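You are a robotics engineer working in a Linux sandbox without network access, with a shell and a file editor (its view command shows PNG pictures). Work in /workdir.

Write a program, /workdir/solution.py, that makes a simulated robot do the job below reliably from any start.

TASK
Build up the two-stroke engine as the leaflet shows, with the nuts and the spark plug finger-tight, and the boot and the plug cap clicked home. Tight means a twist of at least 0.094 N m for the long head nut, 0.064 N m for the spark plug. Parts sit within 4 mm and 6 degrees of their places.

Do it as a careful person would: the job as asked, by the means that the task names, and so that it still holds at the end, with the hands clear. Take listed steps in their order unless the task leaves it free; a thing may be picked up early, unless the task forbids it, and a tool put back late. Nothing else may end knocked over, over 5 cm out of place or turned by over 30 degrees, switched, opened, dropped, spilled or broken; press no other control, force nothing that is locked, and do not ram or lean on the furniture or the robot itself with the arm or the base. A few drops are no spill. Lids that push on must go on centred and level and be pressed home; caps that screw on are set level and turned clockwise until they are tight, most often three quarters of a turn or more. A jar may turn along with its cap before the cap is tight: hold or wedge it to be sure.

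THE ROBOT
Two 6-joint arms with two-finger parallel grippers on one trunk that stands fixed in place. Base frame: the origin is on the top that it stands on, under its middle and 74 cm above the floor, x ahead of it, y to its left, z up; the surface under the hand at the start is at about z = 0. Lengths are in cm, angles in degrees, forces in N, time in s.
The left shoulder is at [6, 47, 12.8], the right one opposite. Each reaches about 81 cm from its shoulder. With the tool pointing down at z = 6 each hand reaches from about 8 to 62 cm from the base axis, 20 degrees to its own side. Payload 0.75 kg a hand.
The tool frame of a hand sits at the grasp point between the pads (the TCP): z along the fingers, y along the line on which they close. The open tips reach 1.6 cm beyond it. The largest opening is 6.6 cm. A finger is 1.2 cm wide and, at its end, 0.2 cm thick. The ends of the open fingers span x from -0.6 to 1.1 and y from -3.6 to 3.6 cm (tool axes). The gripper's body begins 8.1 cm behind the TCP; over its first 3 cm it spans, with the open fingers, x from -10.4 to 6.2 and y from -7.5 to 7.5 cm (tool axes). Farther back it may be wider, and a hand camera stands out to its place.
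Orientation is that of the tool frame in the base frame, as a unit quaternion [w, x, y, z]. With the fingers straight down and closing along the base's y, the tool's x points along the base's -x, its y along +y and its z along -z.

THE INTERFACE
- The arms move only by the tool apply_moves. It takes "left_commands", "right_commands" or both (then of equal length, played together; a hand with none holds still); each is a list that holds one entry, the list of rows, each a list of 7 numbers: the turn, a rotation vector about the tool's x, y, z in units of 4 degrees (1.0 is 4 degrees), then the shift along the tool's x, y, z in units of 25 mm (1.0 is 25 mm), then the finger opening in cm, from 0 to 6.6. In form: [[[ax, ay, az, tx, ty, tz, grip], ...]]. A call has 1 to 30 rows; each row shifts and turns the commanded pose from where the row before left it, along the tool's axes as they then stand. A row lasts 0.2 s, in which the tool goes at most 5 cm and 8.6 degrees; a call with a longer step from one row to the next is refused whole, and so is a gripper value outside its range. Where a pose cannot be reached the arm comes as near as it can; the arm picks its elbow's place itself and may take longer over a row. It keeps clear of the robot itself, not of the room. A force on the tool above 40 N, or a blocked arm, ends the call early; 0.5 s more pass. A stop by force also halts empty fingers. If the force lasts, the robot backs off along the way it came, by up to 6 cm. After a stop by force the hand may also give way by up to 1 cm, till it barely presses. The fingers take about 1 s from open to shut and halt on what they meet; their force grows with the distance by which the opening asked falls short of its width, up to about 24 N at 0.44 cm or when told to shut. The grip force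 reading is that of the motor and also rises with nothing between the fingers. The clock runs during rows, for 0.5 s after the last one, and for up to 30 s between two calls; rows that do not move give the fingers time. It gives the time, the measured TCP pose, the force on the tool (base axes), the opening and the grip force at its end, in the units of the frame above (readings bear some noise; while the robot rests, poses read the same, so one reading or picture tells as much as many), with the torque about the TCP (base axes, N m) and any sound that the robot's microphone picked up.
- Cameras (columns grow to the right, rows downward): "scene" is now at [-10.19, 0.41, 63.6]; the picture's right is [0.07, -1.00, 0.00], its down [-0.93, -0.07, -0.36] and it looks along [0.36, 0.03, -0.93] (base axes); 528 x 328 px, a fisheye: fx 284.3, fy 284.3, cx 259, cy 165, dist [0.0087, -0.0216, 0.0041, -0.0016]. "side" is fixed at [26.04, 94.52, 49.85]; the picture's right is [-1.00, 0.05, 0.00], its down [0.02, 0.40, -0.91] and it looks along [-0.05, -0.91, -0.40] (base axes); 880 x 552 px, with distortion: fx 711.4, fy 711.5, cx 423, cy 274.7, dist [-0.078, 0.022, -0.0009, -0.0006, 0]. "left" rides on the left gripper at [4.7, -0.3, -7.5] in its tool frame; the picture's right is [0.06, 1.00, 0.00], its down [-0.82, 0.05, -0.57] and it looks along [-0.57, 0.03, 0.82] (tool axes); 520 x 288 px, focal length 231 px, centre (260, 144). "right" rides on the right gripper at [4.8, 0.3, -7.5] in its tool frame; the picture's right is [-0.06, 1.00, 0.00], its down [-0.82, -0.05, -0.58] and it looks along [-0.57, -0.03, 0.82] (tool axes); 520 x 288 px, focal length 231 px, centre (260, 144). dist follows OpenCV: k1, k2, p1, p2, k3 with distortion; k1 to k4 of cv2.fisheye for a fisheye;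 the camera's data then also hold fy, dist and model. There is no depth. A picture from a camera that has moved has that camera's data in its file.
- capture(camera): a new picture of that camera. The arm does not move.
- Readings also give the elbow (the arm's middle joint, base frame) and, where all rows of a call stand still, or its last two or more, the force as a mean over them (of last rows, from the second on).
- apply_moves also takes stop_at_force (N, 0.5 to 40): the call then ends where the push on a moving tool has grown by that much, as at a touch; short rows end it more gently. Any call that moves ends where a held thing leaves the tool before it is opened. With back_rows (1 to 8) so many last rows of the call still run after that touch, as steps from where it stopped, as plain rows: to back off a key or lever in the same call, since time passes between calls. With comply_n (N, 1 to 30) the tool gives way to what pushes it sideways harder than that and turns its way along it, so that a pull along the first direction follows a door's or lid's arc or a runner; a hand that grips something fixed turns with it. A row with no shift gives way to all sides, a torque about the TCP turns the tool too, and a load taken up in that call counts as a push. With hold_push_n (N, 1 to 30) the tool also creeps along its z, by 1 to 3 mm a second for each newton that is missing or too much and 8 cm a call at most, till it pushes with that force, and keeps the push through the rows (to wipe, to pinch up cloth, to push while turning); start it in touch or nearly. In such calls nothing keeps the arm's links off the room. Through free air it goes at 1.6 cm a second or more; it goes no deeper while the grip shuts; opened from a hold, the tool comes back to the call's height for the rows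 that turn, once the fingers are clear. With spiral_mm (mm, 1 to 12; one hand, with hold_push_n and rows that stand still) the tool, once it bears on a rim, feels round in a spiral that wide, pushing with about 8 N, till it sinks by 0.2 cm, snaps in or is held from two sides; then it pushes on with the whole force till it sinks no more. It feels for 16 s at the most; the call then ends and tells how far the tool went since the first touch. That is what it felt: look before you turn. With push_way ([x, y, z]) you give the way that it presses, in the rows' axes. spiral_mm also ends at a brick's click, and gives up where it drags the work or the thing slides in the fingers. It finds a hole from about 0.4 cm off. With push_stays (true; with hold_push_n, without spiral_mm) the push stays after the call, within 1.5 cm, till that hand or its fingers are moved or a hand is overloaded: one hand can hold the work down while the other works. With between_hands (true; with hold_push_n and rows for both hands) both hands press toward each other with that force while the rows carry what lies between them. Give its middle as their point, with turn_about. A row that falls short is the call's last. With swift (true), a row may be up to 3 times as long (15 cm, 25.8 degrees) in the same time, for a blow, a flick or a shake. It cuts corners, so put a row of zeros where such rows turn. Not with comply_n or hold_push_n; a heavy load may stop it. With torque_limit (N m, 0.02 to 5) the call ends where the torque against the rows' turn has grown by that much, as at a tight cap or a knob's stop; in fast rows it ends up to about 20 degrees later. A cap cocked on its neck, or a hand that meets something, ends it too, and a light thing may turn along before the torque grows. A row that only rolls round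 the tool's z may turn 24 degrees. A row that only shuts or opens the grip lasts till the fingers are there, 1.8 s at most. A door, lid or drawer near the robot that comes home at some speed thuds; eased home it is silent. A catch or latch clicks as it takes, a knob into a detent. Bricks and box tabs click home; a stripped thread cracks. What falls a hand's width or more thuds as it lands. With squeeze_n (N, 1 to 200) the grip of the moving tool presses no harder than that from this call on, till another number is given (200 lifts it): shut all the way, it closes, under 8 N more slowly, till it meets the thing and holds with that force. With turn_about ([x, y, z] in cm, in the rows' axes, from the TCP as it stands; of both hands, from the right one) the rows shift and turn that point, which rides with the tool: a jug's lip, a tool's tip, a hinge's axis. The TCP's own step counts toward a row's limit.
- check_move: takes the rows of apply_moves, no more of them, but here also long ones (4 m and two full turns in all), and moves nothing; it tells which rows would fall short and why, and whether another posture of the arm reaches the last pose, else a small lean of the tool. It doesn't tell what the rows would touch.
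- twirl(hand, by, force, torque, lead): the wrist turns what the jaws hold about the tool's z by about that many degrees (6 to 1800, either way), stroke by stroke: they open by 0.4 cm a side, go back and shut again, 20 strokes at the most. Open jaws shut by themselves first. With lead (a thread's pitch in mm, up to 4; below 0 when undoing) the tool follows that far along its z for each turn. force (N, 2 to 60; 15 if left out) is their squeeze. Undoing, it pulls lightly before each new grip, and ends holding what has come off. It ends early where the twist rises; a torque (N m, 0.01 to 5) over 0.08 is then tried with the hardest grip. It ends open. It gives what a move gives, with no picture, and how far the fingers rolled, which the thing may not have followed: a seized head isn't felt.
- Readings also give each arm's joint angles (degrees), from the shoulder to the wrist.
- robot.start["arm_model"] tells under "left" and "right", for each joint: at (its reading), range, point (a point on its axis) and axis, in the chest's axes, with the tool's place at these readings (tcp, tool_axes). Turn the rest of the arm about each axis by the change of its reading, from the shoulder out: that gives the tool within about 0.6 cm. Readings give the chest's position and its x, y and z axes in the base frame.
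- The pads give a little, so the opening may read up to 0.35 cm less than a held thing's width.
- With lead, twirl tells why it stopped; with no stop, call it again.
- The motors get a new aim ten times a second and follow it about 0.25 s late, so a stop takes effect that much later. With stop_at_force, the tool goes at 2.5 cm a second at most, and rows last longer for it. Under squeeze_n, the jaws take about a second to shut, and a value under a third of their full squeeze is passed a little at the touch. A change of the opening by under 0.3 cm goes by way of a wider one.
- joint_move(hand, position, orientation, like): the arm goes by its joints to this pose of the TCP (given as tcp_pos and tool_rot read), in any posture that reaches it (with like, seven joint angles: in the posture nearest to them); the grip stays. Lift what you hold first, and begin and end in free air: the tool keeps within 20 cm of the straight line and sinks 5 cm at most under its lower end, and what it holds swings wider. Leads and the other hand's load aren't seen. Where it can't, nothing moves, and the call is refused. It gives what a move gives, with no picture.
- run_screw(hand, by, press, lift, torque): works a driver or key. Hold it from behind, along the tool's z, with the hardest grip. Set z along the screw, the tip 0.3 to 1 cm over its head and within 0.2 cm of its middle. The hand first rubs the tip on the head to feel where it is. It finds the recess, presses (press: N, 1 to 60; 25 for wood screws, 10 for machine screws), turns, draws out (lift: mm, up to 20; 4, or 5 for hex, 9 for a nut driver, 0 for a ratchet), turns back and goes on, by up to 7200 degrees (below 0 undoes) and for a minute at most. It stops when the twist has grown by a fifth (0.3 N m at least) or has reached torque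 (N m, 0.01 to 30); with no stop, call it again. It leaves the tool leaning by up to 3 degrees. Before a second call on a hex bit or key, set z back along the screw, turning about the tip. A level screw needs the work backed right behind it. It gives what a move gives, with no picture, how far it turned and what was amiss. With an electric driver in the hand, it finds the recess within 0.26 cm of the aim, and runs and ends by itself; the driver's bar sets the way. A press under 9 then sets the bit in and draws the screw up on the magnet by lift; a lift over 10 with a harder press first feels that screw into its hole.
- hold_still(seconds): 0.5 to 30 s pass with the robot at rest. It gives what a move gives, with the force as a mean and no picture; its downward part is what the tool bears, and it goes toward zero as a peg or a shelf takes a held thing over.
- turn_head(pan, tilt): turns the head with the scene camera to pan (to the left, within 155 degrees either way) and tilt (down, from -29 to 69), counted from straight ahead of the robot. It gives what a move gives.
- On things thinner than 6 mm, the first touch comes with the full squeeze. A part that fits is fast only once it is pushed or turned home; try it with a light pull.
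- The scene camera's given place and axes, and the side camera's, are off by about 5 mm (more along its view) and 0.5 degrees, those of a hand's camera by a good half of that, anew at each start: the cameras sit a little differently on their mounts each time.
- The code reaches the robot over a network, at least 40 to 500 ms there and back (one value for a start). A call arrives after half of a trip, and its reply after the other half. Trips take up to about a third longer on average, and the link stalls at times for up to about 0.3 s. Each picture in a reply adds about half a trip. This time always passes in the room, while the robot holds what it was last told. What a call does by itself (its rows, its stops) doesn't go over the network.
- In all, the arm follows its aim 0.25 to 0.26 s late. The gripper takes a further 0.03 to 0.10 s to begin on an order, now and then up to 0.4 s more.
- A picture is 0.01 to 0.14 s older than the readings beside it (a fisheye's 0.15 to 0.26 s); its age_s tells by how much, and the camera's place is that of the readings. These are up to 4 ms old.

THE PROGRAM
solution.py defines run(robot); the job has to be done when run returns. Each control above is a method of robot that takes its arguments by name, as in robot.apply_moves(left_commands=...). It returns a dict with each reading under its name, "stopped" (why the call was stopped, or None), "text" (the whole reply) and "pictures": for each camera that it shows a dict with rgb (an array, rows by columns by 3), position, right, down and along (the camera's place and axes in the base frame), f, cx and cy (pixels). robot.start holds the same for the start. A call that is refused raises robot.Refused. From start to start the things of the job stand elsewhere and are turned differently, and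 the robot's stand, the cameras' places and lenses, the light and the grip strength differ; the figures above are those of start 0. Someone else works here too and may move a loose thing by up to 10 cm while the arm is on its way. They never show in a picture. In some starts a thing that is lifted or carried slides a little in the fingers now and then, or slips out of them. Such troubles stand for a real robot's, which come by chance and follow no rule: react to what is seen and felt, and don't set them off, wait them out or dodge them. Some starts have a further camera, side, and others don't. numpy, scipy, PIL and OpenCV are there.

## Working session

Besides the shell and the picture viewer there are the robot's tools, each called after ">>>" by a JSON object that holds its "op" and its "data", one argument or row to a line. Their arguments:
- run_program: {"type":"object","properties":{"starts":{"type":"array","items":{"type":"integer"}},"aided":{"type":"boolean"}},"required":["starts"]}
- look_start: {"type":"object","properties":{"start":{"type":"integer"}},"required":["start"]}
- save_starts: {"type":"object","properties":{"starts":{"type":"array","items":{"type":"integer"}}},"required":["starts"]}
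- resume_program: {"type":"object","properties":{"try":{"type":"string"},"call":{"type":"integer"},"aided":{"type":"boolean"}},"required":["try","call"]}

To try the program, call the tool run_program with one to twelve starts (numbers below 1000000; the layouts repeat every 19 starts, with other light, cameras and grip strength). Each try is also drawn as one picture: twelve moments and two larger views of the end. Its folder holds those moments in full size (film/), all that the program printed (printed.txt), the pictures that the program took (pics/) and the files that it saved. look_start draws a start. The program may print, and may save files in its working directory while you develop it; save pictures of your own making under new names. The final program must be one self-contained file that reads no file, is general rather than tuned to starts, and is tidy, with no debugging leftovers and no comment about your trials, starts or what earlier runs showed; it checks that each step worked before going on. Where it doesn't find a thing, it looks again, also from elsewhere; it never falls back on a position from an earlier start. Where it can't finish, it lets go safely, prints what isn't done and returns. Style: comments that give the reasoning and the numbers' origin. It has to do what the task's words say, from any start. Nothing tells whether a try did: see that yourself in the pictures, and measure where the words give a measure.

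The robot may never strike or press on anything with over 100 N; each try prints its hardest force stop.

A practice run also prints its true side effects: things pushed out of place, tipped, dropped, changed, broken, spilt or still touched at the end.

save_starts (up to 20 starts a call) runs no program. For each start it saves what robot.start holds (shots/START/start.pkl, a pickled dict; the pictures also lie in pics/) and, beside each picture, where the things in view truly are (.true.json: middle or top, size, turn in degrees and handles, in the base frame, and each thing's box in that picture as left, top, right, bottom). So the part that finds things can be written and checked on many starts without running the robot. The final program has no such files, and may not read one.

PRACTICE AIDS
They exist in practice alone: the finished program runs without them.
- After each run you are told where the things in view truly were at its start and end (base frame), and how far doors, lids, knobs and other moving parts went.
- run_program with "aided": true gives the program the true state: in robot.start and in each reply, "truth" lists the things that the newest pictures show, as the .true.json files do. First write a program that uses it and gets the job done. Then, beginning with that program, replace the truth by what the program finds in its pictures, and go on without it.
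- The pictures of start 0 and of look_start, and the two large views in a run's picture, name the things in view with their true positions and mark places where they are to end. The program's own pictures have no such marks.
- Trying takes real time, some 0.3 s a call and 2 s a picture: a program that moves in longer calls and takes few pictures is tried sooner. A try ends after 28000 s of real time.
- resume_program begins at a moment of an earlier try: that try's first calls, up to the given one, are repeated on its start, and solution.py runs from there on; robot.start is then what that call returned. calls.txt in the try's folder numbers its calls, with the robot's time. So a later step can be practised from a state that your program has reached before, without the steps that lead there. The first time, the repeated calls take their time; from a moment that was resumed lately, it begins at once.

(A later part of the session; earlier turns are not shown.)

```bash
cd /workdir; cat src/c_things.py src/d_belief.py src/e_arm.py
```

```text
# ======================================================================================
# The things, measured from close pictures. A part's frame has its origin under its middle and
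# the base frame's axes when the part sits in its place; the engine's is on the table under the bore.
# ======================================================================================

STUDS = [(2.1, 2.5), (-2.1, -2.5), (2.1, -2.5), (-2.1, 2.5)]    # crosswise, the order for the nuts
MAT_LOW, MAT_HIGH = np.array([-12, -38, 0]), np.array([14, 38, 0.9])
DECK, STUD_TOP, INLET = 11.2, 22.05, (0, 8.4, 8.57)
PEGS = (-17.5, -22.5, -27.5, -32.5)


def crankcase():
    case = dict(paint="grey", axis=0, sides=32)
    solids = [box(-6.5, 6.5, -11, 11, 0.9, 1.58, "blue"), box(-2.94, 2.94, -3.5, 3.5, 8, DECK, "grey"),
              rod(4.44, -3.55, 3.55, at=(0, 6.16), **case), rod(3.82, -5.52, -3.68, at=(0, 6.16), **case),
              rod(2.86, -3.2, 3.2, at=(-7.18, 4.96), **case), rod(1.91, 12.37, 15.9, "grey", sides=32),
              rod(2.07, DECK - 0.1, DECK + 0.01, "grey", sides=32),
              rod(0.8, DECK, 12.4, "grey", edged=False), rod(1.2, 3.5, 5.6, at=(0, 6.16), edged=False, **case)]
    # The inlet block is four walls round the pocket's floor.
    solids += [box(x0, x1, y0, y1, 1.58, top, "grey") for x0, x1, y0, y1, top in (
        (-2.36, 2.36, 3, 7.08, INLET[2]), (-2.36, 2.36, 9.73, 10.77, INLET[2]), (-1.53, 1.53, 7.08, 9.73, 5.9),
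        (-2.36, -1.53, 7.08, 9.73, INLET[2]), (1.53, 2.36, 7.08, 9.73, INLET[2]))]
    solids += [rod(0.28, DECK, STUD_TOP, "grey", at, sides=16) for at in STUDS]
    solids += [rod(0.64, 1.58, 2.07, "grey", (x, y), sides=12) for x in (-5.2, 5.2) for y in (-9.7, 9.7)]
    return Shape(solids, 0.2)


def bench():
    """The mat, and on it the crankcase's stops and the wooden holders and pegs."""
    solids = [box(*np.c_[MAT_LOW, MAT_HIGH].flat, "mat"), rod(1.3, 0.9, 2.3, "wood", (6.5, -29), bores=[(6.5, -29, 0.7)]),
              rod(0.45, 0.9, 1.25, "wood", (6.5, -34.5), sides=12)]
    for s in (-1, 1):
        solids += [box(6.62 * s, 8.07 * s, -5, 5, 0.9, 1.55, "wood"), box(-3.5, 3.5, 11.13 * s, 12.6 * s, 0.9, 1.55, "wood"),
                   box(-7.7, -4.3, 20 + 1.5 * s, 20 + 2.1 * s, 0.9, 3.4, "wood")]
        solids += [box(x - 1.05, x + 1.05, 30 + 2.4 * s, 30 + 3.2 * s, 0.9, 1.9, "wood") for x in (-6, 5.5)]
    for y in PEGS:
        solids += [rod(r, 0.9, top, "wood", (x, y), sides=12) for r, top, x in ((0.5, 1.8, -7.5), (0.24, 2.2, -7.5), (0.22, 1.25, -1.5))]
    return Shape(solids, 0.3)


def leaflet():
    """An A3 card that leans back by 30 degrees on its stand; its origin is at the lower edge."""
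    face = [(x, y, z) for y in (-21.2, 21.2) for x, z in ((0, 0.18), (15.24, 26.3), (15.26, 26.29), (0.02, 0.17))]
    return Shape([Solid(face, "grey"), box(0.3, 17, -21.2, 21.2, 0, 0.2, "grey", edged=False),
                  Solid([(x, y, z) for y in (-19, 19) for x, z in ((0.5, 0.1), (17, 0.1), (13, 21))], "grey", edged=False)], 0.4)


def holes(bore, stud):
    return [(0, 0, bore)] + [(x, y, stud) for x, y in STUDS]


def barrel():
    def stub(r, y0, y1):
        return Solid([(x, y, z) for x, z in ring(r, 24, 0, 2.03) for y in (y0, y1)], "grey")
    solids = [plate(5.8, 6.8, 0.6, 6.2, 6.6, "grey", bores=holes(2.02, 0.36)), plate(5.8, 6.8, 0.6, 0, 0.6, "grey"),
              stub(1.29, -3, -6.23), stub(1.53, -6.23, -6.8)]
    for i in range(6):
        fin = plate(5.8, 10.4, 0.9, 5.38 - 0.84 * i, 5.68 - 0.84 * i, "grey")
        # The three lower fins stop short of the exhaust stub.
        solids.append(fin if i < 3 else Solid(fin.points + np.outer(fin.points[:, 1] < 0, 1.8 * Y), "grey"))
    return Shape(solids + [box(-2.4, 2.4, -2.9, 2.9, 0.3, 6.15, "grey", edged=False)], 0.2)


def head():
    bores = holes(0.72, 0.37)
    solids = [plate(5.75, 10.35, 0.75, 0, 1.1, "grey"), rod(1.14, 1.1, 2.8, "grey", bores=bores[:1])]
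    solids += [rod(0.8, 1.1, 2.8, "grey", bore[:2], bores=[bore]) for bore in bores[1:]]
    fins = [(-2.72, 2.72, y) for y in (1.35, 3.69, 4.34, 4.98)] + [(-1.4, 1.4, 2.5), (0.9, 2.72, 0.45), (-2.72, -0.9, 0.45)]
    return Shape(solids + [box(x0, x1, s * y - 0.12, s * y + 0.12, 1.1, 2.7, "grey") for x0, x1, y in fins for s in (-1, 1)], 0.2)


def reed():
    wedge = [(1.37 * x, half * y, z) for x in (-1, 1) for y in (-1, 1) for half, z in ((1.12, 2.47), (1.12, 1.72), (0.2, 0))]
    return Shape([box(-2.17, 2.17, -2.24, 2.24, 2.47, 3.52, "blue"), Solid(wedge, "blue"),
                  lathe([(1.03, 3.52), (1.03, 4.6), (0.83, 4.8)], "blue")], 0.15)


def boot():
    return Shape([rod(1.6, 0, 3.2, "grey", bores=[(0, 0, 1.15)]), rod(1.68, 0.38, 1.12, "grey", bores=[(0, 0, 1.6)])], 0.15)


def plug():
    return Shape([rod(0.62, 0, 1.1, "grey"), rod(0.94, 1.1, 1.35, "grey"), rod(0.76, 1.35, 1.6, "grey"),
                  rod(0.91, 1.6, 2.7, "grey", sides=6), rod(0.54, 2.7, 5.72, "grey"), rod(0.26, 5.72, 6.65, "grey", sides=16)], 0.1)


def cap():
    dome = [(0.92 * np.cos(a), 4.35 + np.sin(a)) for a in np.radians([0, 25, 50, 75])]
    return Shape([lathe([(0.92, 0)] + dome, "red")], 0.1)


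def finger(side):
    """A finger in the tool's frame with the jaws shut. Its pad toes in by 6 degrees, so that the
    tip pinches first. Only the long edges near the tip are sharp enough to fit."""
    def section(z):
        return [(x, side * y, z) for x in (-0.11 - 0.36 * (1.6 - z), 0.87 + 0.197 * (1.6 - z))
                for y in (-0.018 + 0.1007 * (1.6 - z), 0.15 + 0.4515 * (1.6 - z))]
    shape = Shape([Solid(section(1.6) + section(-3.2), "grey"),
                   box(-2.6, 2.65, 0.4 * side, 2.9 * side, -6.2, -4.2, "grey", edged=False),
                   Solid(section(-3.1) + section(-4.5), "grey", edged=False)], 0.1)
    x, y, z = np.abs(shape.edge[:, 0] - 0.38), np.abs(shape.edge[:, 1]), shape.edge[:, 2]
    outer = y > 0.1 + 0.3 * (1.6 - z)
    shape.length = shape.length * (z > -2.2) * ((z > 1.55) | (x > 0.4) & (outer == (shape.edge[:, 0] > 0.38)))
    return shape


TABLE = np.array([39, 59])    # how far the table surely goes on from the engine
CRANKCASE, BENCH, LEAFLET, FINGERS = crankcase(), bench(), leaflet(), {side: finger(side) for side in (-1, 1)}
HOLDERS = Shape(BENCH.solids[1:], 5)
SHAPES = {"reed block": reed(), "boot": boot(), "barrel": barrel(), "head": head(), "spark plug": plug(), "plug cap": cap(),
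          "green gasket": Shape([plate(5.8, 7.0, 0.6, 0, 0.16, "green", bores=holes(2.12, 0.41))], 0.15),
          "copper gasket": Shape([plate(5.8, 6.6, 0.6, 0, 0.16, "copper", bores=holes(2.12, 0.41))], 0.15),
          "washer": Shape([rod(0.745, 0, 0.28, "brass", sides=32, bores=[(0, 0, 0.34)])], 0.08),
          "nut": Shape([rod(0.745, 0, 2.2, "grey", sides=6, bores=[(0, 0, 0.32)]),
                        lathe([(0.745, 2.2), (0.66, 2.28)], "grey", sides=6)], 0.08)}
WEIGHTS = {"barrel": 4.0, "head": 2.0, "reed block": 0.4, "spark plug": 0.4}    # N; the others are slight
# Where the mat's holders would have the gaskets and the washers. The other parts lie anywhere;
# they are looked for from big to small, since a small shape fits into any big patch.
HELD_READY = [("green gasket", (-6, 30, 1.9)), ("copper gasket", (5.5, 30, 1.9))] + [("washer", (-7.5, y, 1.8)) for y in PEGS]
SCATTERED = ["barrel", "head", "reed block", "plug cap", "boot", "spark plug", "nut", "nut", "nut", "nut"]


@dataclass
class Kind:
    """How a part is gripped and built in."""
    on: str              # what it goes onto
    seat: tuple          # its origin there, in that thing's frame
    grips: list          # heights on its axis, each with its width and the directions for the jaws to close in
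    turns: object        # the turns about its axis under which it looks the same
    entry: float         # how far over its seat it first meets what it goes onto
    let_go: float        # how far over its seat it is let go, or sits before it is pressed or screwed
    play: float          # how far it may be off sideways as it enters
    clicks: bool = False
    pitch: float = 0
    tight: float = 0     # N m, as the task asks


ROUND, HEX, TWO_WAYS = range(0, 360, 15), range(0, 360, 60), (0, 180)
# The gaskets are let go early because the hand's body would meet the studs, the washers
# because the fingertips would meet the fins. The plug's hexagon ends up out of reach between the nuts.
KINDS = {
    "reed block": Kind("crankcase", (0, 8.4, 6.1), [(2.95, 4.34, TWO_WAYS), (2.95, 4.48, (90, 270))], TWO_WAYS, 2.5, 0.2, 0.15),
    "boot": Kind("reed block", (0, 0, 3.85), [(1.9, 3.2, ROUND)], ROUND, 0.95, 0.2, 0.1, clicks=True),
    "green gasket": Kind("crankcase", (0, 0, DECK), [(0.08, 5.8, TWO_WAYS)], TWO_WAYS, 10.85, 3, 0.11),
    "barrel": Kind("crankcase", (0, 0, 11.37), [(5.3, 5.8, TWO_WAYS)], (0,), 10.65, 0, 0.07),
    "copper gasket": Kind("crankcase", (0, 0, 17.97), [(0.08, 5.8, TWO_WAYS)], TWO_WAYS, 4.05, 1, 0.11),
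    "head": Kind("crankcase", (0, 0, 18.14), [(0.85, 5.75, TWO_WAYS)], TWO_WAYS, 3.85, 0, 0.07),
    "washer": Kind("crankcase", (0, 0, 20.95), [(0.14, 1.49, ROUND)], ROUND, 1.05, 0.5, 0.045),
    "nut": Kind("crankcase", (0, 0, 21.25), [(1.1, 1.29, range(30, 360, 60)), (1.1, 1.49, HEX)], HEX, 0.8, 0.6, 0.05,
                pitch=0.1, tight=0.094),
    "spark plug": Kind("head", (0, 0, 1.63), [(3.8, 1.08, ROUND)], HEX, 1.17, 0.45, 0.08, pitch=0.125, tight=0.064),
    "plug cap": Kind("spark plug", (0, 0, 2.88), [(3.0, 1.84, ROUND)], ROUND, 3.8, 0.2, 0.08, clicks=True)}


# ======================================================================================
# What is known: one Kalman filter over the things' poses and the arms' and cameras' errors.
# ======================================================================================

def spread(shift, tilt, rise=None, yaw=None):
    """The covariance of a nudge from its deviations; those along and about z may differ."""
    return np.diag([shift, shift, shift if rise is None else rise, tilt, tilt, tilt if yaw is None else yaw]) ** 2.0


def pivoted(covariance, lever):
    """The same doubt, with the turns about the point that lies lever away from the origin."""
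    A = np.eye(6)
    A[:3, 3:] = np.radians(np.cross(np.eye(3), lever))
    return A @ covariance @ A.T


class Unknown:
    """A pose, or six joint angles, with its six rows in the filter."""

    def __init__(self, belief, value, covariance):
        self.belief, self.rows = belief, np.arange(6) + len(belief.covariance)
        belief.covariance = np.pad(belief.covariance, (0, 6))
        belief.unknowns.append(self)
        self.reset(value, covariance)

    @property
    def covariance(self):
        return self.belief.covariance[np.ix_(self.rows, self.rows)]

    def reset(self, value, covariance):
        self.value = value
        self.loosen(covariance, keep=0)

    def loosen(self, covariance, keep=1.0):
        """Add doubt, after scaling the old error by keep."""
        self.belief.covariance[self.rows] *= keep
        self.belief.covariance[:, self.rows] *= keep
        self.belief.covariance[np.ix_(self.rows, self.rows)] += covariance

    def shifted(self, d):
        return self.value + d if self.value.ndim == 1 else nudged(self.value, d)


class Belief:
    def __init__(self):
        self.unknowns, self.covariance = [], np.zeros((0, 0))

    def linear(self, chain, unknowns):
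        """The pose chain(), its change with the unknowns that it depends on, and its covariance."""
        T, J = chain(), np.zeros((6, len(self.covariance)))
        for unknown in unknowns:
            value = unknown.value
            for row, d in zip(unknown.rows, 1e-4 * np.eye(6)):
                unknown.value = unknown.shifted(d)
                J[:, row] = slight(chain(), T) / 1e-4
                unknown.value = value
        return T, J, J @ self.covariance @ J.T

    def learn(self, chain, unknowns, d, H):
        """Take in a fit which found chain() to be nudged by d, with the information H in all."""
        T0, J, covariance = self.linear(chain, unknowns)
        gained, values = H - np.linalg.inv(covariance), [u.value for u in self.unknowns]
        change, reached = np.zeros(len(self.covariance)), np.zeros(6)
        # The first errors are some degrees, too much for one linear step.
        for _ in range(1 + 2 * (np.abs(d).max() > 0.3)):
            if change.any():
                T, J, covariance = self.linear(chain, unknowns)
                reached = offset(T, T0)
            gain = self.covariance @ J.T @ np.linalg.inv(np.eye(6) + gained @ covariance)
            change = gain @ (H @ d - gained @ (reached - J @ change))
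            for unknown, value in zip(self.unknowns, values):
                unknown.value = value
                unknown.value = unknown.shifted(change[unknown.rows])
        self.covariance = self.covariance - gain @ gained @ J @ self.covariance
        self.covariance = (self.covariance + self.covariance.T) / 2


class Thing(Unknown):
    """A thing with its pose: in the base frame, or in the tool's frame while a hand holds it."""

    def __init__(self, belief, name, shape, T, covariance):
        super().__init__(belief, T, covariance)
        self.name, self.shape, self.weight = name, shape, WEIGHTS.get(name, 0.1)
        self.hand, self.built_in, self.clicked = None, False, False
        self.turned = 0           # degrees that it has been screwed in
        self.made_sure = False    # whether it has just been seen from close by

    @property
    def T(self):
        return self.hand.tool() @ self.value if self.hand else self.value

    @property
    def middle(self):
        return place(self.T, self.shape.middle)


# ======================================================================================
# An arm. Its joints stick, so it is steered joint by joint, each aim leading by the friction.
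# ======================================================================================

# From the arm's model: shoulder to elbow (set off by CROOK degrees), on to the wrist, on to the TCP.
UPPER_ARM, CROOK, FOREARM, HAND = 30.594, 11.31, 30.0, 20.0
# The joints' ranges, less a margin and less the stretched elbow and straight wrist.
JOINT_LOW, JOINT_HIGH = np.array([[-170, -99, 28, -168, 12, -169], [170, 66, 170, 168, 122, 169]])
DOWN = np.diag([-1.0, 1, -1])
WIDE = 6.6
PINCH = np.array([0.38, 0, 1.2])    # the middle of the pads' tips, in the tool's frame
STIFFNESS = np.array([3.6, 3.6, 3.2, 0.45, 0.55, 0.31])    # N m for a degree that a joint trails its aim
JITTER = np.array([0.07, 0.09, 0.11, 0.13, 0.13, 0.1])    # degrees by which a joint's short move misses
# What a joint's aim must lead it by, in degrees: four shares of the arm's weight that the motors
# don't bear, six pulls that change with the posture, and six frictions. Each arm learns its own.
DRAG = np.r_[0.2, 0.55, 0.4, -0.08, np.zeros(6), 0.28, 0.45, 0.42, 0.15, 0.15, 0.28]
DRAG_SPREAD = np.r_[0.15, 0.2, 0.15, 0.08, np.full(6, 0.2), 0.08, 0.12, 0.12, 0.07, 0.07, 0.07]


def about(axis, degrees):
    """Rotation matrices about one axis for any number of angles."""
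    K = np.cross(np.eye(3), axis)
    a = np.radians(degrees)[..., None, None]
    return np.eye(3) + np.sin(a) * K + (1 - np.cos(a)) * (K @ K)


def forward(shoulder, q):
    """The tool's poses and the elbow's places for joint angles q (..., 6)."""
    waist = about(Z, q[..., 0])
    elbow = shoulder + UPPER_ARM * (waist @ about(Y, q[..., 1] + CROOK))[..., 2]
    forearm = waist @ about(Y, q[..., 1] + q[..., 2])
    T = np.tile(np.eye(4), (*q.shape[:-1], 1, 1))
    T[..., :3, :3] = forearm @ about(Z, q[..., 3]) @ about(Y, q[..., 4]) @ about(Z, q[..., 5])
    T[..., :3, 3] = elbow + FOREARM * forearm[..., 2] + HAND * T[..., :3, 2]
    return T, elbow


def corner(side, other, opposite):
    """The angle between two sides of a triangle."""
    return np.degrees(np.arccos(np.clip((side ** 2 + other ** 2 - opposite ** 2) / (2 * side * other), -1, 1)))


def inverse(shoulder, T):
    """Joint angles, elbow up, for the tool's poses T (..., 4, 4); out of reach it is stretched."""
    def arc(y, x):
        return np.degrees(np.arctan2(y, x))
    x, y, z = np.moveaxis(T[..., :3, 3] - HAND * T[..., :3, 2] - shoulder, -1, 0)
    reach, lean = np.sqrt(x * x + y * y + z * z), arc(np.hypot(x, y), z)
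    upper, fore = lean - corner(UPPER_ARM, reach, FOREARM) - CROOK, lean + corner(FOREARM, reach, UPPER_ARM)
    M = np.swapaxes(about(Z, arc(y, x)) @ about(Y, fore), -1, -2) @ T[..., :3, :3]
    return np.stack([arc(y, x), upper, fore - upper, arc(M[..., 1, 2], M[..., 0, 2]),
                     arc(np.hypot(M[..., 0, 2], M[..., 1, 2]), M[..., 2, 2]), arc(M[..., 2, 1], -M[..., 2, 0])], -1)


def leeway(q):
    """Degrees to the nearest joint's limit; below zero the angles cannot be taken up."""
    return np.minimum(q - JOINT_LOW, JOINT_HIGH - q).min(-1)


def down(newtons):
    return np.r_[-newtons * Z, 0, 0, 0]


def read_pose(reply, side):
    w, x, y, z = reply[side + "_tool_rot"]
    return pose(reply[side + "_tcp_pos"], Rotation.from_quat([x, y, z, w]).as_matrix())


class Arm:
    def __init__(self, robot, side, belief):
        self.robot, self.side, self.load = robot, side, None
        self.shoulder = np.array([6, 47 if side == "left" else -47, 12.8])
        self.parking = pose((24, self.shoulder[1], 31), DOWN)    # above everything, out of the other's way
        # The true hand is off its readings by a constant error in each joint, a shift of the
        # base, and a small rest that changes with the posture. The camera sits a little off, too.
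        self.errors = Unknown(belief, np.zeros(6), 1.8 ** 2 * np.eye(6))
        self.base = Unknown(belief, np.eye(4), spread(0.25, 0.03))
        self.rest = Unknown(belief, np.zeros(6), spread(0.05, 0.12))
        self.lens = View(robot.start["pictures"][side])
        self.mount = Unknown(belief, inv(read_pose(robot.start, side)) @ self.lens.T, spread(0.3, 0.35))
        self.unknowns = [self.errors, self.base, self.rest, self.mount]
        self.drag, self.drag_doubt = DRAG.copy(), np.diag(DRAG_SPREAD ** 2)
        self.q, self.grip = None, WIDE
        self.note(robot.start)
        self.aim, self.adrift = self.q, True

    def note(self, reply):
        """Take the joint angles from a reply; the TCP's reading is the finer one and trims them."""
        self.reply, self.width = reply, reply[self.side + "_grip_width"]
        heard = re.findall(r"\b(snap|pop)\b", reply["text"].partition("heard:")[2]) if self.load else ()
        for sound in heard:
            self.load.clicked = sound == "snap"
        q = np.delete(reply[self.side + "_joint angles"], 2)
        if self.side == "left":
            q = q * (-1, 1, 1, -1, 1, -1)
        T = forward(self.shoulder, q)[0]
        weights = 1 / np.array([0.015] * 3 + [0.06] * 3)
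        J, gap = self.jacobian(q, np.zeros(3)) * weights[:, None], offset(read_pose(reply, self.side), T) * weights
        q = q + np.linalg.solve(J.T @ J + np.eye(6) / 0.04 ** 2, J.T @ gap)
        if self.q is not None:
            keep = np.exp(-length(q - self.q) / 25)
            self.rest.value = self.rest.value * keep
            self.rest.loosen((1 - keep ** 2) * spread(0.05, 0.12), keep)
            keep = np.r_[np.ones(4), np.full(6, 0.99 * keep ** 0.4), np.ones(6)]
            self.drag = self.drag * keep
            self.drag_doubt = self.drag_doubt * np.outer(keep, keep) + np.diag((1 - keep ** 2) * DRAG_SPREAD ** 2)
        self.q = q

    def jacobian(self, q, point):
        """The nudge of a point of the tool for one degree of each joint."""
        T = forward(self.shoulder, q + np.vstack([np.zeros(6), 1e-4 * np.eye(6)]))[0] @ pose(point)
        return np.array([slight(moved, T[0]) for moved in T[1:]]).T / 1e-4

    def tool(self):
        """The true pose of the tool, as far as it is known."""
        return nudged(self.base.value @ forward(self.shoulder, self.q + self.errors.value)[0], self.rest.value)

    def camera(self):
        return self.tool() @ self.mount.value

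    def joints(self, T):
        """The readings at which the tool truly has the pose or poses T."""
        T = np.array(T)
        T[..., :3, 3] -= self.rest.value[:3]
        T[..., :3, :3] = turn(-self.rest.value[3:]) @ T[..., :3, :3]
        return inverse(self.shoulder, inv(self.base.value) @ T) - self.errors.value

    def within_reach(self, T):
        """The pose or poses T, tipped about the pinch toward the shoulder as far as the elbow needs."""
        reach = (UPPER_ARM + FOREARM) * np.cos(np.radians(JOINT_LOW[2] + 4 + self.errors.value[2] - CROOK) / 2)
        T, away = T @ pose(PINCH), T[..., :3, 3] - place(self.base.value, self.shoulder)
        now = corner(1, 1, length(unit(away) - T[..., :3, 2]))
        tips = np.maximum(now - corner(length(away), HAND, reach), 0)[..., None] * unit(np.cross(T[..., :3, 2], away))
        T[..., :3, :3] = Rotation.from_rotvec(tips, degrees=True).as_matrix() @ T[..., :3, :3]
        return T @ pose(-PINCH)

    def send(self, aims, **options):
        """Play one row for each aim, more where a step is too long. False if a torque limit ended it."""
        rows, longest = [], np.array([4.6, 8]) * (3 if options.get("swift") else 1)
        for aim in aims:
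            for parts in itertools.count(1):
                T = forward(self.shoulder, np.linspace(self.aim, aim, parts + 1))[0]
                steps = [(step[:3, 3], rotvec(step)) for step in np.linalg.inv(T[:-1]) @ T[1:]]
                if (length(steps) < longest).all():
                    break
            rows += [[*map(float, spin / 4), *map(float, shift / 2.5), float(self.grip)] for shift, spin in steps]
            self.aim = aim
        for i in range(0, len(rows), 30):
            reply = self.robot.apply_moves(**{self.side + "_commands": [rows[i:i + 30]]}, **options)
            self.note(reply)
            if reply["stopped"] or "short by" in reply["text"]:
                # The robot has put its aim somewhere near the hand, we don't know just where.
                self.aim, self.adrift = self.q, True
                if "torque_limit" in options and "torque" in str(reply["stopped"]):
                    return False
                raise Trouble(f"the {self.side} arm stopped: {reply['stopped'] or 'out of reach'}")
        return True

    def sync(self):
        """In free air, a joint move to where the hand is makes its aim known again."""
        aim = self.q + self.lead(self.q)
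        T = forward(self.shoulder, aim)[0]
        x, y, z, w = Rotation.from_matrix(T[:3, :3]).as_quat().tolist()
        try:
            self.note(self.robot.joint_move(hand=self.side, position=T[:3, 3].tolist(), orientation=[w, x, y, z],
                                            like=list(self.reply[self.side + "_joint angles"])))
        except self.robot.Refused:
            return    # too near something; the next occasion will do
        self.aim, self.adrift = aim, False

    def drag_terms(self, q, way):
        """The factors of the drag's entries for each joint, at q and moving that way (-1, 0 or 1)."""
        T, elbow = forward(self.shoulder, q + np.vstack([np.zeros(6), 1e-3 * np.eye(6)]))
        heights = np.c_[elbow[:, 2] / 30, (T[:, 2, 3] - HAND * T[:, 2, 2]) / 30, T[:, 2, 2], T[:, 2, 0]]
        levers = (heights[1:] - heights[0]) / np.radians(1e-3)
        levers[:3, 2:] *= STIFFNESS[4] / STIFFNESS[1]
        return np.c_[levers, np.eye(6), np.diag(way)]

    def lead(self, q, way=np.zeros(6), push=np.zeros(6)):
        """How far the aims must lead q for the hand to bear its load and give a push (N and N m)."""
        wrench = np.r_[(push[:3] + (self.load.weight if self.load else 0) * Z) * np.degrees(0.01), push[3:]]
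        return self.drag_terms(q, way) @ self.drag + wrench @ self.jacobian(q, PINCH) / STIFFNESS

    def follow(self, path, push=None, **options):
        """Take the joints through path, a row for each entry, and end with no lead for friction
        left, so that they do not creep on. With no push it is free air, where a miss teaches the drag."""
        steps = np.diff(path, axis=0, prepend=[self.q])
        if np.abs(steps).max() > 35:
            raise Trouble(f"the {self.side} wrist would have to flip")
        ways = np.sign(steps) * (np.abs(steps) > 0.003)
        wrench = np.zeros(6) if push is None else np.asarray(push, float)
        aims = [q + self.lead(q, way, wrench) for q, way in zip(path, ways)]
        done = self.send([*aims, aims[-1], path[-1] + self.lead(path[-1], push=wrench)], **options)
        if done and push is None:
            moved = ways[-1] != 0
            A, miss = self.drag_terms(self.q, ways[-1])[moved], (aims[-1] - self.q - self.lead(self.q, ways[-1]))[moved]
            gain = self.drag_doubt @ A.T @ np.linalg.inv(A @ self.drag_doubt @ A.T + 0.15 ** 2 * np.eye(len(A)))
            self.drag, self.drag_doubt = self.drag + gain @ np.clip(miss, -0.7, 0.7), self.drag_doubt - gain @ A @ self.drag_doubt
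        return done

    def line(self, T, speed=1.0, **options):
        """Move the tool straight to T by speed cm a row, slowing at the end."""
        here = self.tool()
        d = offset(T, here)
        count = 1 + int(1.5 * max(length(d[:3]), length(d[3:]) / 4) / speed)
        shares = np.sin(np.linspace(0, np.pi / 2, count + 1)[1:])
        return self.follow(self.joints(many_nudged(here, np.outer(shares, d))), **options)

    def gap(self, T, point):
        return offset(T @ pose(point), self.tool() @ pose(point))

    def step(self, T, point, tolerance, **options):
        """Move a point of the tool, and its axes, toward where they are in T. tolerance holds six
        lengths and angles that count alike. Every joint that moves ends a little off, so only those
        move that are expected to do more good than harm. False if there are none."""
        gap = self.gap(T, point) / tolerance
        J = self.jacobian(self.q + self.errors.value, point) / np.array(tolerance)[:, None]
        best, change = gap @ gap - 0.5, None
        for chosen in list(itertools.product((0, 1), repeat=6))[1:]:
            turns = np.linalg.lstsq(J * chosen, gap, rcond=None)[0]
            loss = ((gap - J @ turns) ** 2).sum() + ((JITTER * J * chosen) ** 2).sum()
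            if loss < best and np.abs(turns).max() < 10:
                best, change = loss, turns * chosen
        return change is not None and self.follow([self.q + 0.6 * change, self.q + change], **options)

    def settle(self, T, point, tolerance, tries=6):
        """Take steps till the point is within tolerance or none would help. Returns the gap left."""
        for _ in range(tries):
            if np.abs(self.gap(T, point) / tolerance).max() < 1 or not self.step(T, point, tolerance):
                break
        return self.gap(T, point)

    def jaws(self, opening, **options):
        self.grip = float(np.clip(opening, 0, WIDE))
        return self.send([self.aim] * 2, **options)
```

```bash
cd /workdir; cat src/f_scene.py src/g_finding.py
```

```text
# ======================================================================================
# The scene: looking at the things, and moving a hand among them without touching any.
# ======================================================================================

def hand_points():
    """Points on the gripper and a finger, each with the radius that covers the gaps between them."""
    def cover(solid, spacing, radius):
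        points = solid.skin(spacing)
        return np.c_[points, np.full(len(points), radius)]
    body = [box(-1.8, 2.1, -7.6, 7.6, -10.3, -7.9, "grey"), box(-3.6, 3.2, -2.3, 2.3, -14, -9, "grey"),
            box(-11, -4, -2.7, 2.7, -14, -11.5, "grey"), box(-9.6, -7, -2.7, 2.7, -11.5, -9.9, "grey"),
            box(-3, 3, -3, 3, -22, -14, "grey")]
    body = [cover(solid, 1.6, 0.8) for solid in body] + [cover(box(2.5, 6.1, -0.9, 0.9, -9.2, -7.2, "grey"), 0.7, 0.3)]
    fine, coarse = cover(FINGERS[1].solids[0], 0.3, 0.1), cover(FINGERS[1].solids[0], 0.8, 0.3)
    return np.vstack(body), np.vstack([fine[fine[:, 2] > -0.2], coarse[coarse[:, 2] <= -0.2],
                                       cover(box(-2.5, 2.5, 0.6, 2.7, -7.5, -4.2, "grey"), 1.1, 0.5)])


BODY_POINTS, FINGER_POINTS = hand_points()


def hand_at(opening):
    finger = FINGER_POINTS + (0, opening / 2, 0, 0)
    return np.vstack([BODY_POINTS, finger, finger * (1, -1, 1, 1)])


HAND_CORNERS = hand_at(2)[ConvexHull(hand_at(2)[:, :3]).vertices]

# The robot's own fixed parts: the head's mast on its foot, and each arm's base with its box behind.
MAST = Shape([rod(5.3, 0, 7, "grey", edged=False), Solid([(x - 0.16 * z, y, z) for z in (5, 50) for x, y in ring(3)], "grey")], 5)
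ARM_BASE = Shape([rod(11.4, 0, 1.5, "grey", sides=8, phase=22.5), rod(7, 0, 8, "grey"), rod(5, 8, 15, "grey"), box(-20, 0, -4.5, 4.5, 0, 5, "grey")], 5)


class Room:
    """The obstacles for one arm at one moment, leaving out some things and, if alone, the other arm."""

    def __init__(self, scene, arm, without=(), alone=False):
        self.arm, self.bench, self.rng = arm, inv(scene.bench.T), scene.rng
        other = scene.other(arm)
        clouds = [place(t.T, t.shape.skin(0.8 if t.shape is LEAFLET else 0.3)) for t in scene.things
                  if t not in (scene.bench, arm.load, *without)]
        wood = BENCH.skin(0.3)
        clouds += [place(scene.bench.T, wood[wood[:, 2] > 1]), MAST.skin(1.0)]
        clouds += [ARM_BASE.skin(1.0) + a.shoulder * (1, 1, 0) for a in (arm, other)]
        self.tree = cKDTree(np.vstack(clouds))
        self.other = cKDTree(self.points(other, other.q[None], other.width, None)[0][0] + 1000 * alone * Z)

    @staticmethod
    def points(arm, q, opening, load):
        """Points on the forearm, the hand and what it holds (a shape and its pose), with their radii."""
        local = hand_at(opening)
        if load:
            skin = place(load[1], load[0].skin(0.7))
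            local = np.vstack([local, np.c_[skin, np.full(len(skin), 0.2)]])
        T, elbow = forward(arm.shoulder, q + arm.errors.value)
        wrist = T[:, :3, 3] - HAND * T[:, :3, 2]
        forearm = elbow[:, None] + (wrist - elbow)[:, None] * np.linspace(0, 1, 13)[:, None]
        points = np.concatenate([local[:, :3] @ np.swapaxes(T[:, :3, :3], 1, 2) + T[:, None, :3, 3], forearm], 1)
        return place(arm.base.value, points), np.r_[local[:, 3], np.full(13, 3.8)]

    def clearance(self, q, opening, load=None, enough=2.5, higher=0, slim=1):
        """The gap between the arm and everything else at each of the joint angles q (n, 6),
        with the table taken to be so much higher, and the points' radii scaled by slim."""
        points, radii = self.points(self.arm, q, opening, load)
        gap = np.empty(points.shape[:2])
        for part, radius in ((slice(None, -13), 0.8), (slice(-13, None), 3.8)):
            gap[:, part] = self.tree.query(points[:, part], distance_upper_bound=enough + radius)[0]
        on_bench = place(self.bench, points)
        beside = np.maximum(np.maximum(MAT_LOW - on_bench, on_bench - MAT_HIGH)[..., :2].max(-1), 0)
        over_mat = on_bench[..., 2] - MAT_HIGH[2]
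        floor = np.minimum(on_bench[..., 2] - np.reshape(higher, (-1, 1)),
                           np.where(beside > 0, np.hypot(beside, np.maximum(over_mat, 0)), over_mat))
        # Walls and doors may stand close beside and behind the robot, so it keeps over its table.
        walls = np.minimum(66 - np.abs(points[..., 1]), points[..., 0] + 22)
        gap = (np.minimum(np.minimum(gap, floor), walls) - np.where(radii < 1, slim, 1) * radii).min(1)
        return np.minimum(np.minimum(gap, enough), self.other.query(points[:, ::5], distance_upper_bound=11)[0].min(1) - 8)

    def route(self, goal, margin):
        """Corners of a way in joint space to goal that keeps the margin, or None. Near its two
        ends it may come as close as they are. It tries straight, then over the top, then at random."""
        arm, rng = self.arm, self.rng
        load = arm.load and (arm.load.shape, arm.load.value)
        ends, opening = np.array([arm.q, goal]), max(arm.width, arm.grip)
        gaps = self.clearance(ends, opening, load, margin)

        def free(a, b):
            q = np.linspace(a, b, 2 + int(travel(a, b) / max(margin, 1.5)))
            away = np.maximum(travel(q[:, None], ends) - 7, 0)
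            need = np.minimum(margin, (gaps - 0.25 + 0.2 * away).min(1))
            # On the way it stays over the tallest part, since parts may not be where they were seen.
            higher = np.minimum(0.5 * away.min(1), 7)
            return all((self.clearance(q[i::4], opening, load, margin, higher[i::4]) >= need[i::4]).all()
                       for i in range(min(4, len(q))))

        def lifted(q, height):
            higher = inverse(arm.shoulder, raised(forward(arm.shoulder, q)[0], height))
            return higher if leeway(higher) > 0 else np.clip(q - (0, 1.3 * height, 0, 0, 0, 0), JOINT_LOW, JOINT_HIGH)

        def shortened(way):
            if len(way) < 3:
                return way
            last = next(i for i in range(len(way) - 1, 0, -1) if i == 1 or free(way[0], way[i]))
            return way[:1] + shortened(way[last:])
        if free(*ends):
            return list(ends)
        trees = [[[q]] for q in ends]
        for attempt in range(400):
            mine, theirs = trees[attempt % 2], trees[1 - attempt % 2]
            if attempt < 8:
                way, target = mine[-1], lifted(mine[0][0], 5 + 6 * (attempt // 2))
            else:
                target = ends[0] + rng.random() * (ends[1] - ends[0]) + rng.normal(size=6) * (20, 25, 25, 20, 20, 25) - (0, 15, 0, 0, 0, 0)
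                target = np.clip(target, JOINT_LOW, JOINT_HIGH)
                way = min(mine, key=lambda w: travel(w[-1], target))
                target = way[-1] + (target - way[-1]) * min(1, 30 / travel(way[-1], target))
            if free(way[-1], target):
                mine.append(way + [target])
                for meeting in sorted(theirs, key=lambda w: travel(w[-1], target))[:3]:
                    if free(target, meeting[-1]):
                        whole = mine[-1] + meeting[::-1]
                        return shortened(whole[::-1] if attempt % 2 else whole)
        return None


def travel(a, b):
    """About how many cm the hand moves between two sets of joint angles."""
    return length((a - b) * (0.9, 0.9, 0.7, 0.4, 0.45, 0.22))


class Scene:
    def __init__(self, robot):
        self.robot, self.belief, self.things, self.rng = robot, Belief(), [], np.random.default_rng(0)
        self.arms = [Arm(robot, side, self.belief) for side in ("left", "right")]
        self.head = Unknown(self.belief, np.eye(4), spread(0.6, 0.5))    # the scene camera
        self.seeming = Unknown(self.belief, np.zeros(6), spread(0, 0))    # how far off a thing only looks
        self.bench = self.crankcase = None
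        self.margin = 5.0    # cm that the arms keep off things; less once they are calibrated
        self.mishaps = 0     # in the present step

    def other(self, arm):
        return self.arms[arm is self.arms[0]]

    def add(self, name, shape, T, covariance):
        self.things.append(Thing(self.belief, name, shape, T, covariance))
        return self.things[-1]

    def floor(self, points):
        """The height of the mat or the table under the points."""
        p = place(inv(self.bench.T), points)[..., :2]
        return self.bench.T[2, 3] + MAT_HIGH[2] * ((p > MAT_LOW[:2]) & (p < MAT_HIGH[:2])).all(-1)

    def move(self, arm, goal, speed=4.5):
        """Take the arm round the obstacles to the joint angles goal, by up to speed cm a row."""
        if arm.adrift:
            arm.sync()
        way = Room(self, arm).route(goal, self.margin) if leeway(goal) > -3 else None
        if way is None:
            raise Trouble(f"the {arm.side} arm finds no way")
        path = []
        for a, b in zip(way, way[1:]):
            # Speed up and slow down within about three rows.
            count = 3 + int(max(travel(a, b) / speed, np.abs(a - b).max() / (4 * speed)))
            pace = np.minimum(np.minimum(np.arange(count), np.arange(count)[::-1]) + 0.5, 2.5).cumsum()
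            path += list(a + np.outer(pace / pace[-1], b - a))
        arm.follow(path, swift=True)

    def parked(self, arm):
        return travel(arm.q, arm.joints(arm.parking)) < 8

    def park(self, arm):
        if not self.parked(arm):
            self.move(arm, arm.joints(arm.parking))

    def go(self, arm, T, speed=4.5):
        """Take the tool to the pose T. One arm works at a time, so the other is parked first."""
        self.park(self.other(arm))
        self.move(arm, arm.joints(T), speed)

    def overview(self):
        """A picture from the head, whose camera is off by about 5 mm and half a degree."""
        view = View(self.robot.capture(camera="scene")["pictures"]["scene"])
        self.head.reset(view.T, spread(0.6, 0.5))
        return view

    def look(self, arm, wanted=None, fingers=False):
        """Take a picture with the hand's camera and learn from the known things in it.
        Returns the view, whose scores tell how well each thing was borne out."""
        view = View(self.robot.capture(camera=arm.side)["pictures"][arm.side])
        self.study(view, arm, wanted, fingers)
        return view

    def study(self, view, arm, wanted=None, fingers=False):
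        """Fit the held part, the biggest things in the view, and those wanted; arm None is the head.
        wanted gives for each thing the covariance of how it may have moved."""
        camera, errors = (arm.camera, arm.unknowns) if arm else (lambda: self.head.value, [self.head])
        held, slack = [arm.load] if arm and arm.load else [], dict(wanted or {})
        for thing in held:
            # It may have slid between the pads, swung about them, or rolled if it is round.
            slack[thing] = pivoted(np.diag([0.3, 0.03, 0.35, 1, 5, 1.5]) ** 2, PINCH - thing.value[:3, 3])
            slack[thing][3:, 3:] += np.outer(*[thing.value[:3, 2]] * 2) * 10 ** 2 * (len(KINDS[thing.name].turns) > 2)

        def jaw(side):
            return inv(arm.mount.value) @ pose((0, side * arm.width / 2, 0))

        def seen(thing):
            return inv(arm.mount.value) @ thing.value if thing in held else inv(camera()) @ thing.T

        def size(thing):
            middle = place(seen(thing), thing.shape.middle)
            return thing.shape.radius / length(middle) * view.inside(view.project(middle), -60)

        def hiding(thing):
            return ([(FINGERS[side], jaw(side)) for side in FINGERS if arm]
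                    + [(t.shape, seen(t)) for t in self.things if t is not thing])
        for side in FINGERS if fingers else ():
            self.measure(view, FINGERS[side], lambda: jaw(side), [arm.mount], [])
        # Big, well-known things come first: they fix the camera for the small ones.
        rest = sorted((t for t in self.things if t not in (self.crankcase, self.bench, *slack)), key=size)
        landmarks = [self.crankcase, self.bench] + [t for t in rest[::-1][:4] if size(t) > 0.03]
        for thing in dict.fromkeys([*held, *landmarks, *slack]):
            thing.loosen(spread(0.005, 0.01) * (thing is not self.bench))
            unknowns = [thing, arm.mount] if thing in held else [thing, *errors]
            view.scores[thing] = self.measure(view, thing.shape, lambda: seen(thing), unknowns, hiding(thing), slack.get(thing))
        view.T = camera()
        view.on_bench = inv(self.bench.T) @ view.T
        view.fingers = [(FINGERS[side], jaw(side)) for side in FINGERS if arm]

    def measure(self, view, shape, seen, unknowns, others, slack=None):
        """Fit a shape whose pose in the camera's frame is seen(), and learn from it. Returns the share
        of its outline that was found. With slack, the first unknown is also taken to have jumped,
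        and that is believed if it fits clearly better."""
        def chain():
            return nudged(seen(), self.seeming.value)
        # Blur and glints shift an outline by up to a pixel, so a small thing's size tells little of its distance.
        line = np.r_[place(seen(), shape.middle), 0, 0, 0]
        line *= 0.8 * length(line) / (view.f[0] * shape.radius) * (shape.radius < 3.8)
        self.seeming.reset(np.zeros(6), np.outer(line, line))
        unknowns = [*unknowns, self.seeming]
        score, d, H = self.fit(view, shape, chain, unknowns, others, 20)
        if slack is not None:
            before = self.belief.covariance.copy()
            unknowns[0].loosen(slack)
            jumped = self.fit(view, shape, chain, unknowns, others, 0)
            if jumped[0] > max(score + 0.05, 0.25):
                say('    jumped',unknowns[0].name,round(score,2),round(jumped[0],2),jumped[1])
                score, d, H = jumped
            else:
                self.belief.covariance = before
        if score > 0.25:
            self.belief.learn(chain, unknowns, d, H)
        return score

    def fit(self, view, shape, chain, unknowns, others, caution):
        """The score, nudge and information of the best fit within the present doubt. Short outlines
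        match by chance: it takes 25 pixels, and caution pixels for each pixel of doubt."""
        outline = Outline(view, shape, chain(), others, 800)
        if outline.weight.sum() < 25:
            return 0.0, None, None
        T, _, covariance = self.belief.linear(chain, unknowns)
        information = np.linalg.inv(covariance)
        J = outline.misfit(T, 1)[2]
        doubt = np.sqrt(np.average(((J @ covariance) * J).sum(1), weights=outline.weight))
        if outline.weight.sum() < caution * doubt:
            return 0.0, None, None
        starts = [np.zeros(6)]
        if doubt > 1:
            rough = Outline(view, shape, T, others, 150)
            starts += list(search(lambda d, blur: rough.score(many_nudged(T, d), blur), covariance,
                                  1200 if doubt < 5 else 3000, 3))
        fits = [refine(outline, T, d, information, (2.5, 2, 1.5)) for d in starts]
        d, H = max(fits, key=lambda fit: outline.score(nudged(T, fit[0])) - 0.004 * fit[0] @ information @ fit[0])
        if doubt > 1:
            outline = Outline(view, shape, nudged(T, d), others, 800)
            d, H = refine(outline, T, d, information, (2, 1.5, 1.5))
        return float(outline.score(nudged(T, d))), d, H


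# ======================================================================================
# Finding the engine, calibrating the arms on it, and looking over the table.
# ======================================================================================

def slid_to_fit(view, shape, T, span, step):
    """The pose that the view bears out best when T slides by up to span (x, y) and turns a little."""
    outline = Outline(view, shape, inv(view.T) @ T, limit=150)
    shifts = itertools.product(*(np.arange(-s, s + step / 2, step) for s in span), np.arange(-12, 13, 2))
    poses = many_nudged(T, np.array([(x, y, 0, 0, 0, yaw) for x, y, yaw in shifts]))
    scores = [outline.score(inv(view.T) @ some, 2) for some in np.array_split(poses, 20)]
    return poses[np.argmax(np.concatenate(scores))]


def find_engine(scene):
    """Find the mat with the crankcase on it, and the leaflet, in a picture from the head."""
    for pan, tilt in ((0, 58), (15, 50), (-15, 66)):
        scene.robot.turn_head(pan=pan, tilt=tilt)
        view, scene.things = scene.overview(), []
        T = slid_to_fit(view, BENCH, pose((28, 0, 0)), (18, 15), 1.0)
        scene.bench = scene.add("bench", BENCH, T, spread(1, 0.01, 0.01, 1.5))
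        scene.measure(view, BENCH, lambda: inv(scene.head.value) @ scene.bench.T, [scene.bench, scene.head], [])
        view.T = scene.head.value
        scene.crankcase = scene.add("crankcase", CRANKCASE, scene.bench.T, spread(0.5, 0.05, 0.02, 0.5))
        T = slid_to_fit(view, LEAFLET, scene.bench.T @ pose((22, 0, 0)), (8, 16), 1.0)
        leaflet = scene.add("leaflet", LEAFLET, T, spread(1, 0.1, 0.05, 2))
        scene.study(view, None, {leaflet: None})
        if min(view.scores[t] for t in scene.things) > 0.3:
            return view
    raise Trouble("the engine is not to be seen")


def viewpoint(target, heading, tilt, distance):
    """The tool's pose for a look at target. The line of sight is 26 degrees off the fingers,
    which puts the target just between their tips."""
    R = turn(heading * Z) @ turn(-tilt * Y) @ DOWN
    return pose(target - R @ (turn(-26 * Y) @ Z * distance + (4.75, 0, -7.5)), R)


def calibrate(scene, arm):
    """Look at the crankcase from postures that differ in every joint, which tells their errors apart."""
    target, views = place(scene.bench.T, 8 * Z), []
    heading = bearing(target - arm.shoulder)
    arm.grip = WIDE
    for aside, tilt, distance in ((0, 10, 34), (35, 10, 30), (-35, 10, 30), (10, 35, 26), (-140, -25, 28),
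                                  (0, 25, 34), (70, 0, 32), (-70, 0, 32)):
        T = viewpoint(target, heading + np.sign(heading) * aside, tilt, distance)
        q = arm.joints(T)
        if len(views) < 5 and leeway(q) > 0 and Room(scene, arm, alone=True).clearance(q[None], WIDE)[0] > 2:
            scene.go(arm, T)
            view = scene.look(arm, fingers=True)
            views += [view] * (view.scores[scene.crankcase] > 0.25)
    if len(views) < 3:
        raise Trouble(f"the {arm.side} hand's camera does not make out the crankcase")
    return views


def table_points(scene, spacing):
    """Points just over the mat and the table, as far as the hands reach, that nothing known covers."""
    p = np.stack(np.meshgrid(np.arange(-4, 62, spacing), np.arange(-56, 56, spacing), [0.0], indexing="ij"), -1).reshape(-1, 3)
    p[:, 2] = scene.floor(p) + 0.5
    free = length(p[:, :2]) > 5.5
    for arm in scene.arms:
        free &= length((p - arm.shoulder)[:, :2]) > 9
    for thing in scene.things:
        if thing.shape in (CRANKCASE, LEAFLET):
            local = place(inv(thing.T), p)[:, :2]
            free &= ~((local > thing.shape.low[:2] + 0.5) & (local < thing.shape.high[:2] - 0.5)).all(1)
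    return p, free


def sight_lines(scene, lens, camera, fingers, points, within, steep=0.55):
    """The directions to those of the points that a camera has in plain view; zero for the others."""
    Q = place(inv(camera), points)
    clear = (Q[:, 2] > 1) & lens.inside(lens.project(Q), 12) & (length(Q) < within)
    tall = [(t.shape, inv(camera) @ t.T) for t in scene.things if t.built_in or t.shape in (CRANKCASE, LEAFLET)]
    for shape, T in fingers + tall + [(MAST, inv(camera))]:
        back = inv(T)
        clear[clear] = shape.entry(back[:3, 3], Q[clear] @ back[:3, :3].T)[0] > 0.99
    lines = unit(points - camera[:3, 3])
    return lines * (clear & (lines[:, 2] < -steep))[:, None]


def tour(scene, points, views=(), sides=3, distance=33, most=8):
    """Take a hand's camera to the viewpoints that add most, one after the other, till the points have
    been seen from that many sides. Yields the arm at each."""
    rng, within = scene.rng, 1.5 * distance
    seen = [sight_lines(scene, v, scene.bench.T @ v.on_bench, v.fingers, points, within) for v in views]

    def new_side(lines, earlier):
        return lines.any(1) & np.all([(lines * other).sum(1) < 0.94 for other in earlier] or True, axis=0)
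    count = np.sum([new_side(lines, seen[:i]) for i, lines in enumerate(seen)] or [np.zeros(len(points))], axis=0)
    options = []
    for arm in scene.arms if (count < sides).any() else ():
        jaws = [(FINGERS[side], inv(arm.mount.value) @ pose((0, side * WIDE / 2, 0))) for side in FINGERS]
        tools = np.array([viewpoint(p, rng.uniform(0, 360), rng.uniform(-45, 20), distance)
                          for p in points[rng.integers(len(points), size=300)]])
        q, room = arm.joints(tools), Room(scene, arm, alone=True)
        options += [(arm, q[i], tools[i], sight_lines(scene, arm.lens, tools[i] @ arm.mount.value, jaws, points, within))
                    for i in np.nonzero(leeway(q) > 3)[0][:70] if room.clearance(q[i][None], WIDE, enough=3)[0] >= 2.5]
    for _ in range(min(most, len(options))):
        gains = np.array([new_side(lines, seen) @ (0.6 ** count * (count < sides)) for *_, lines in options])
        unparked = {arm: travel(arm.q, arm.joints(arm.parking)) for arm in scene.arms}
        best = np.argmax(gains / [80 + travel(arm.q, q) + unparked[scene.other(arm)] for arm, q, *_ in options])
        if gains[best] < 0.2 * len(points) / max(most, 8):
            return
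        arm, _, T, lines = options.pop(best)
        arm.grip = WIDE
        scene.go(arm, T)
        yield arm
        count = count + new_side(lines, seen)
        seen.append(lines)


def survey(scene, points, views, sides=3, distance=33, most=8):
    """The views, and as many more as it takes to see the points well."""
    return views + [scene.look(arm) for arm in tour(scene, points, views, sides, distance, most)]
```

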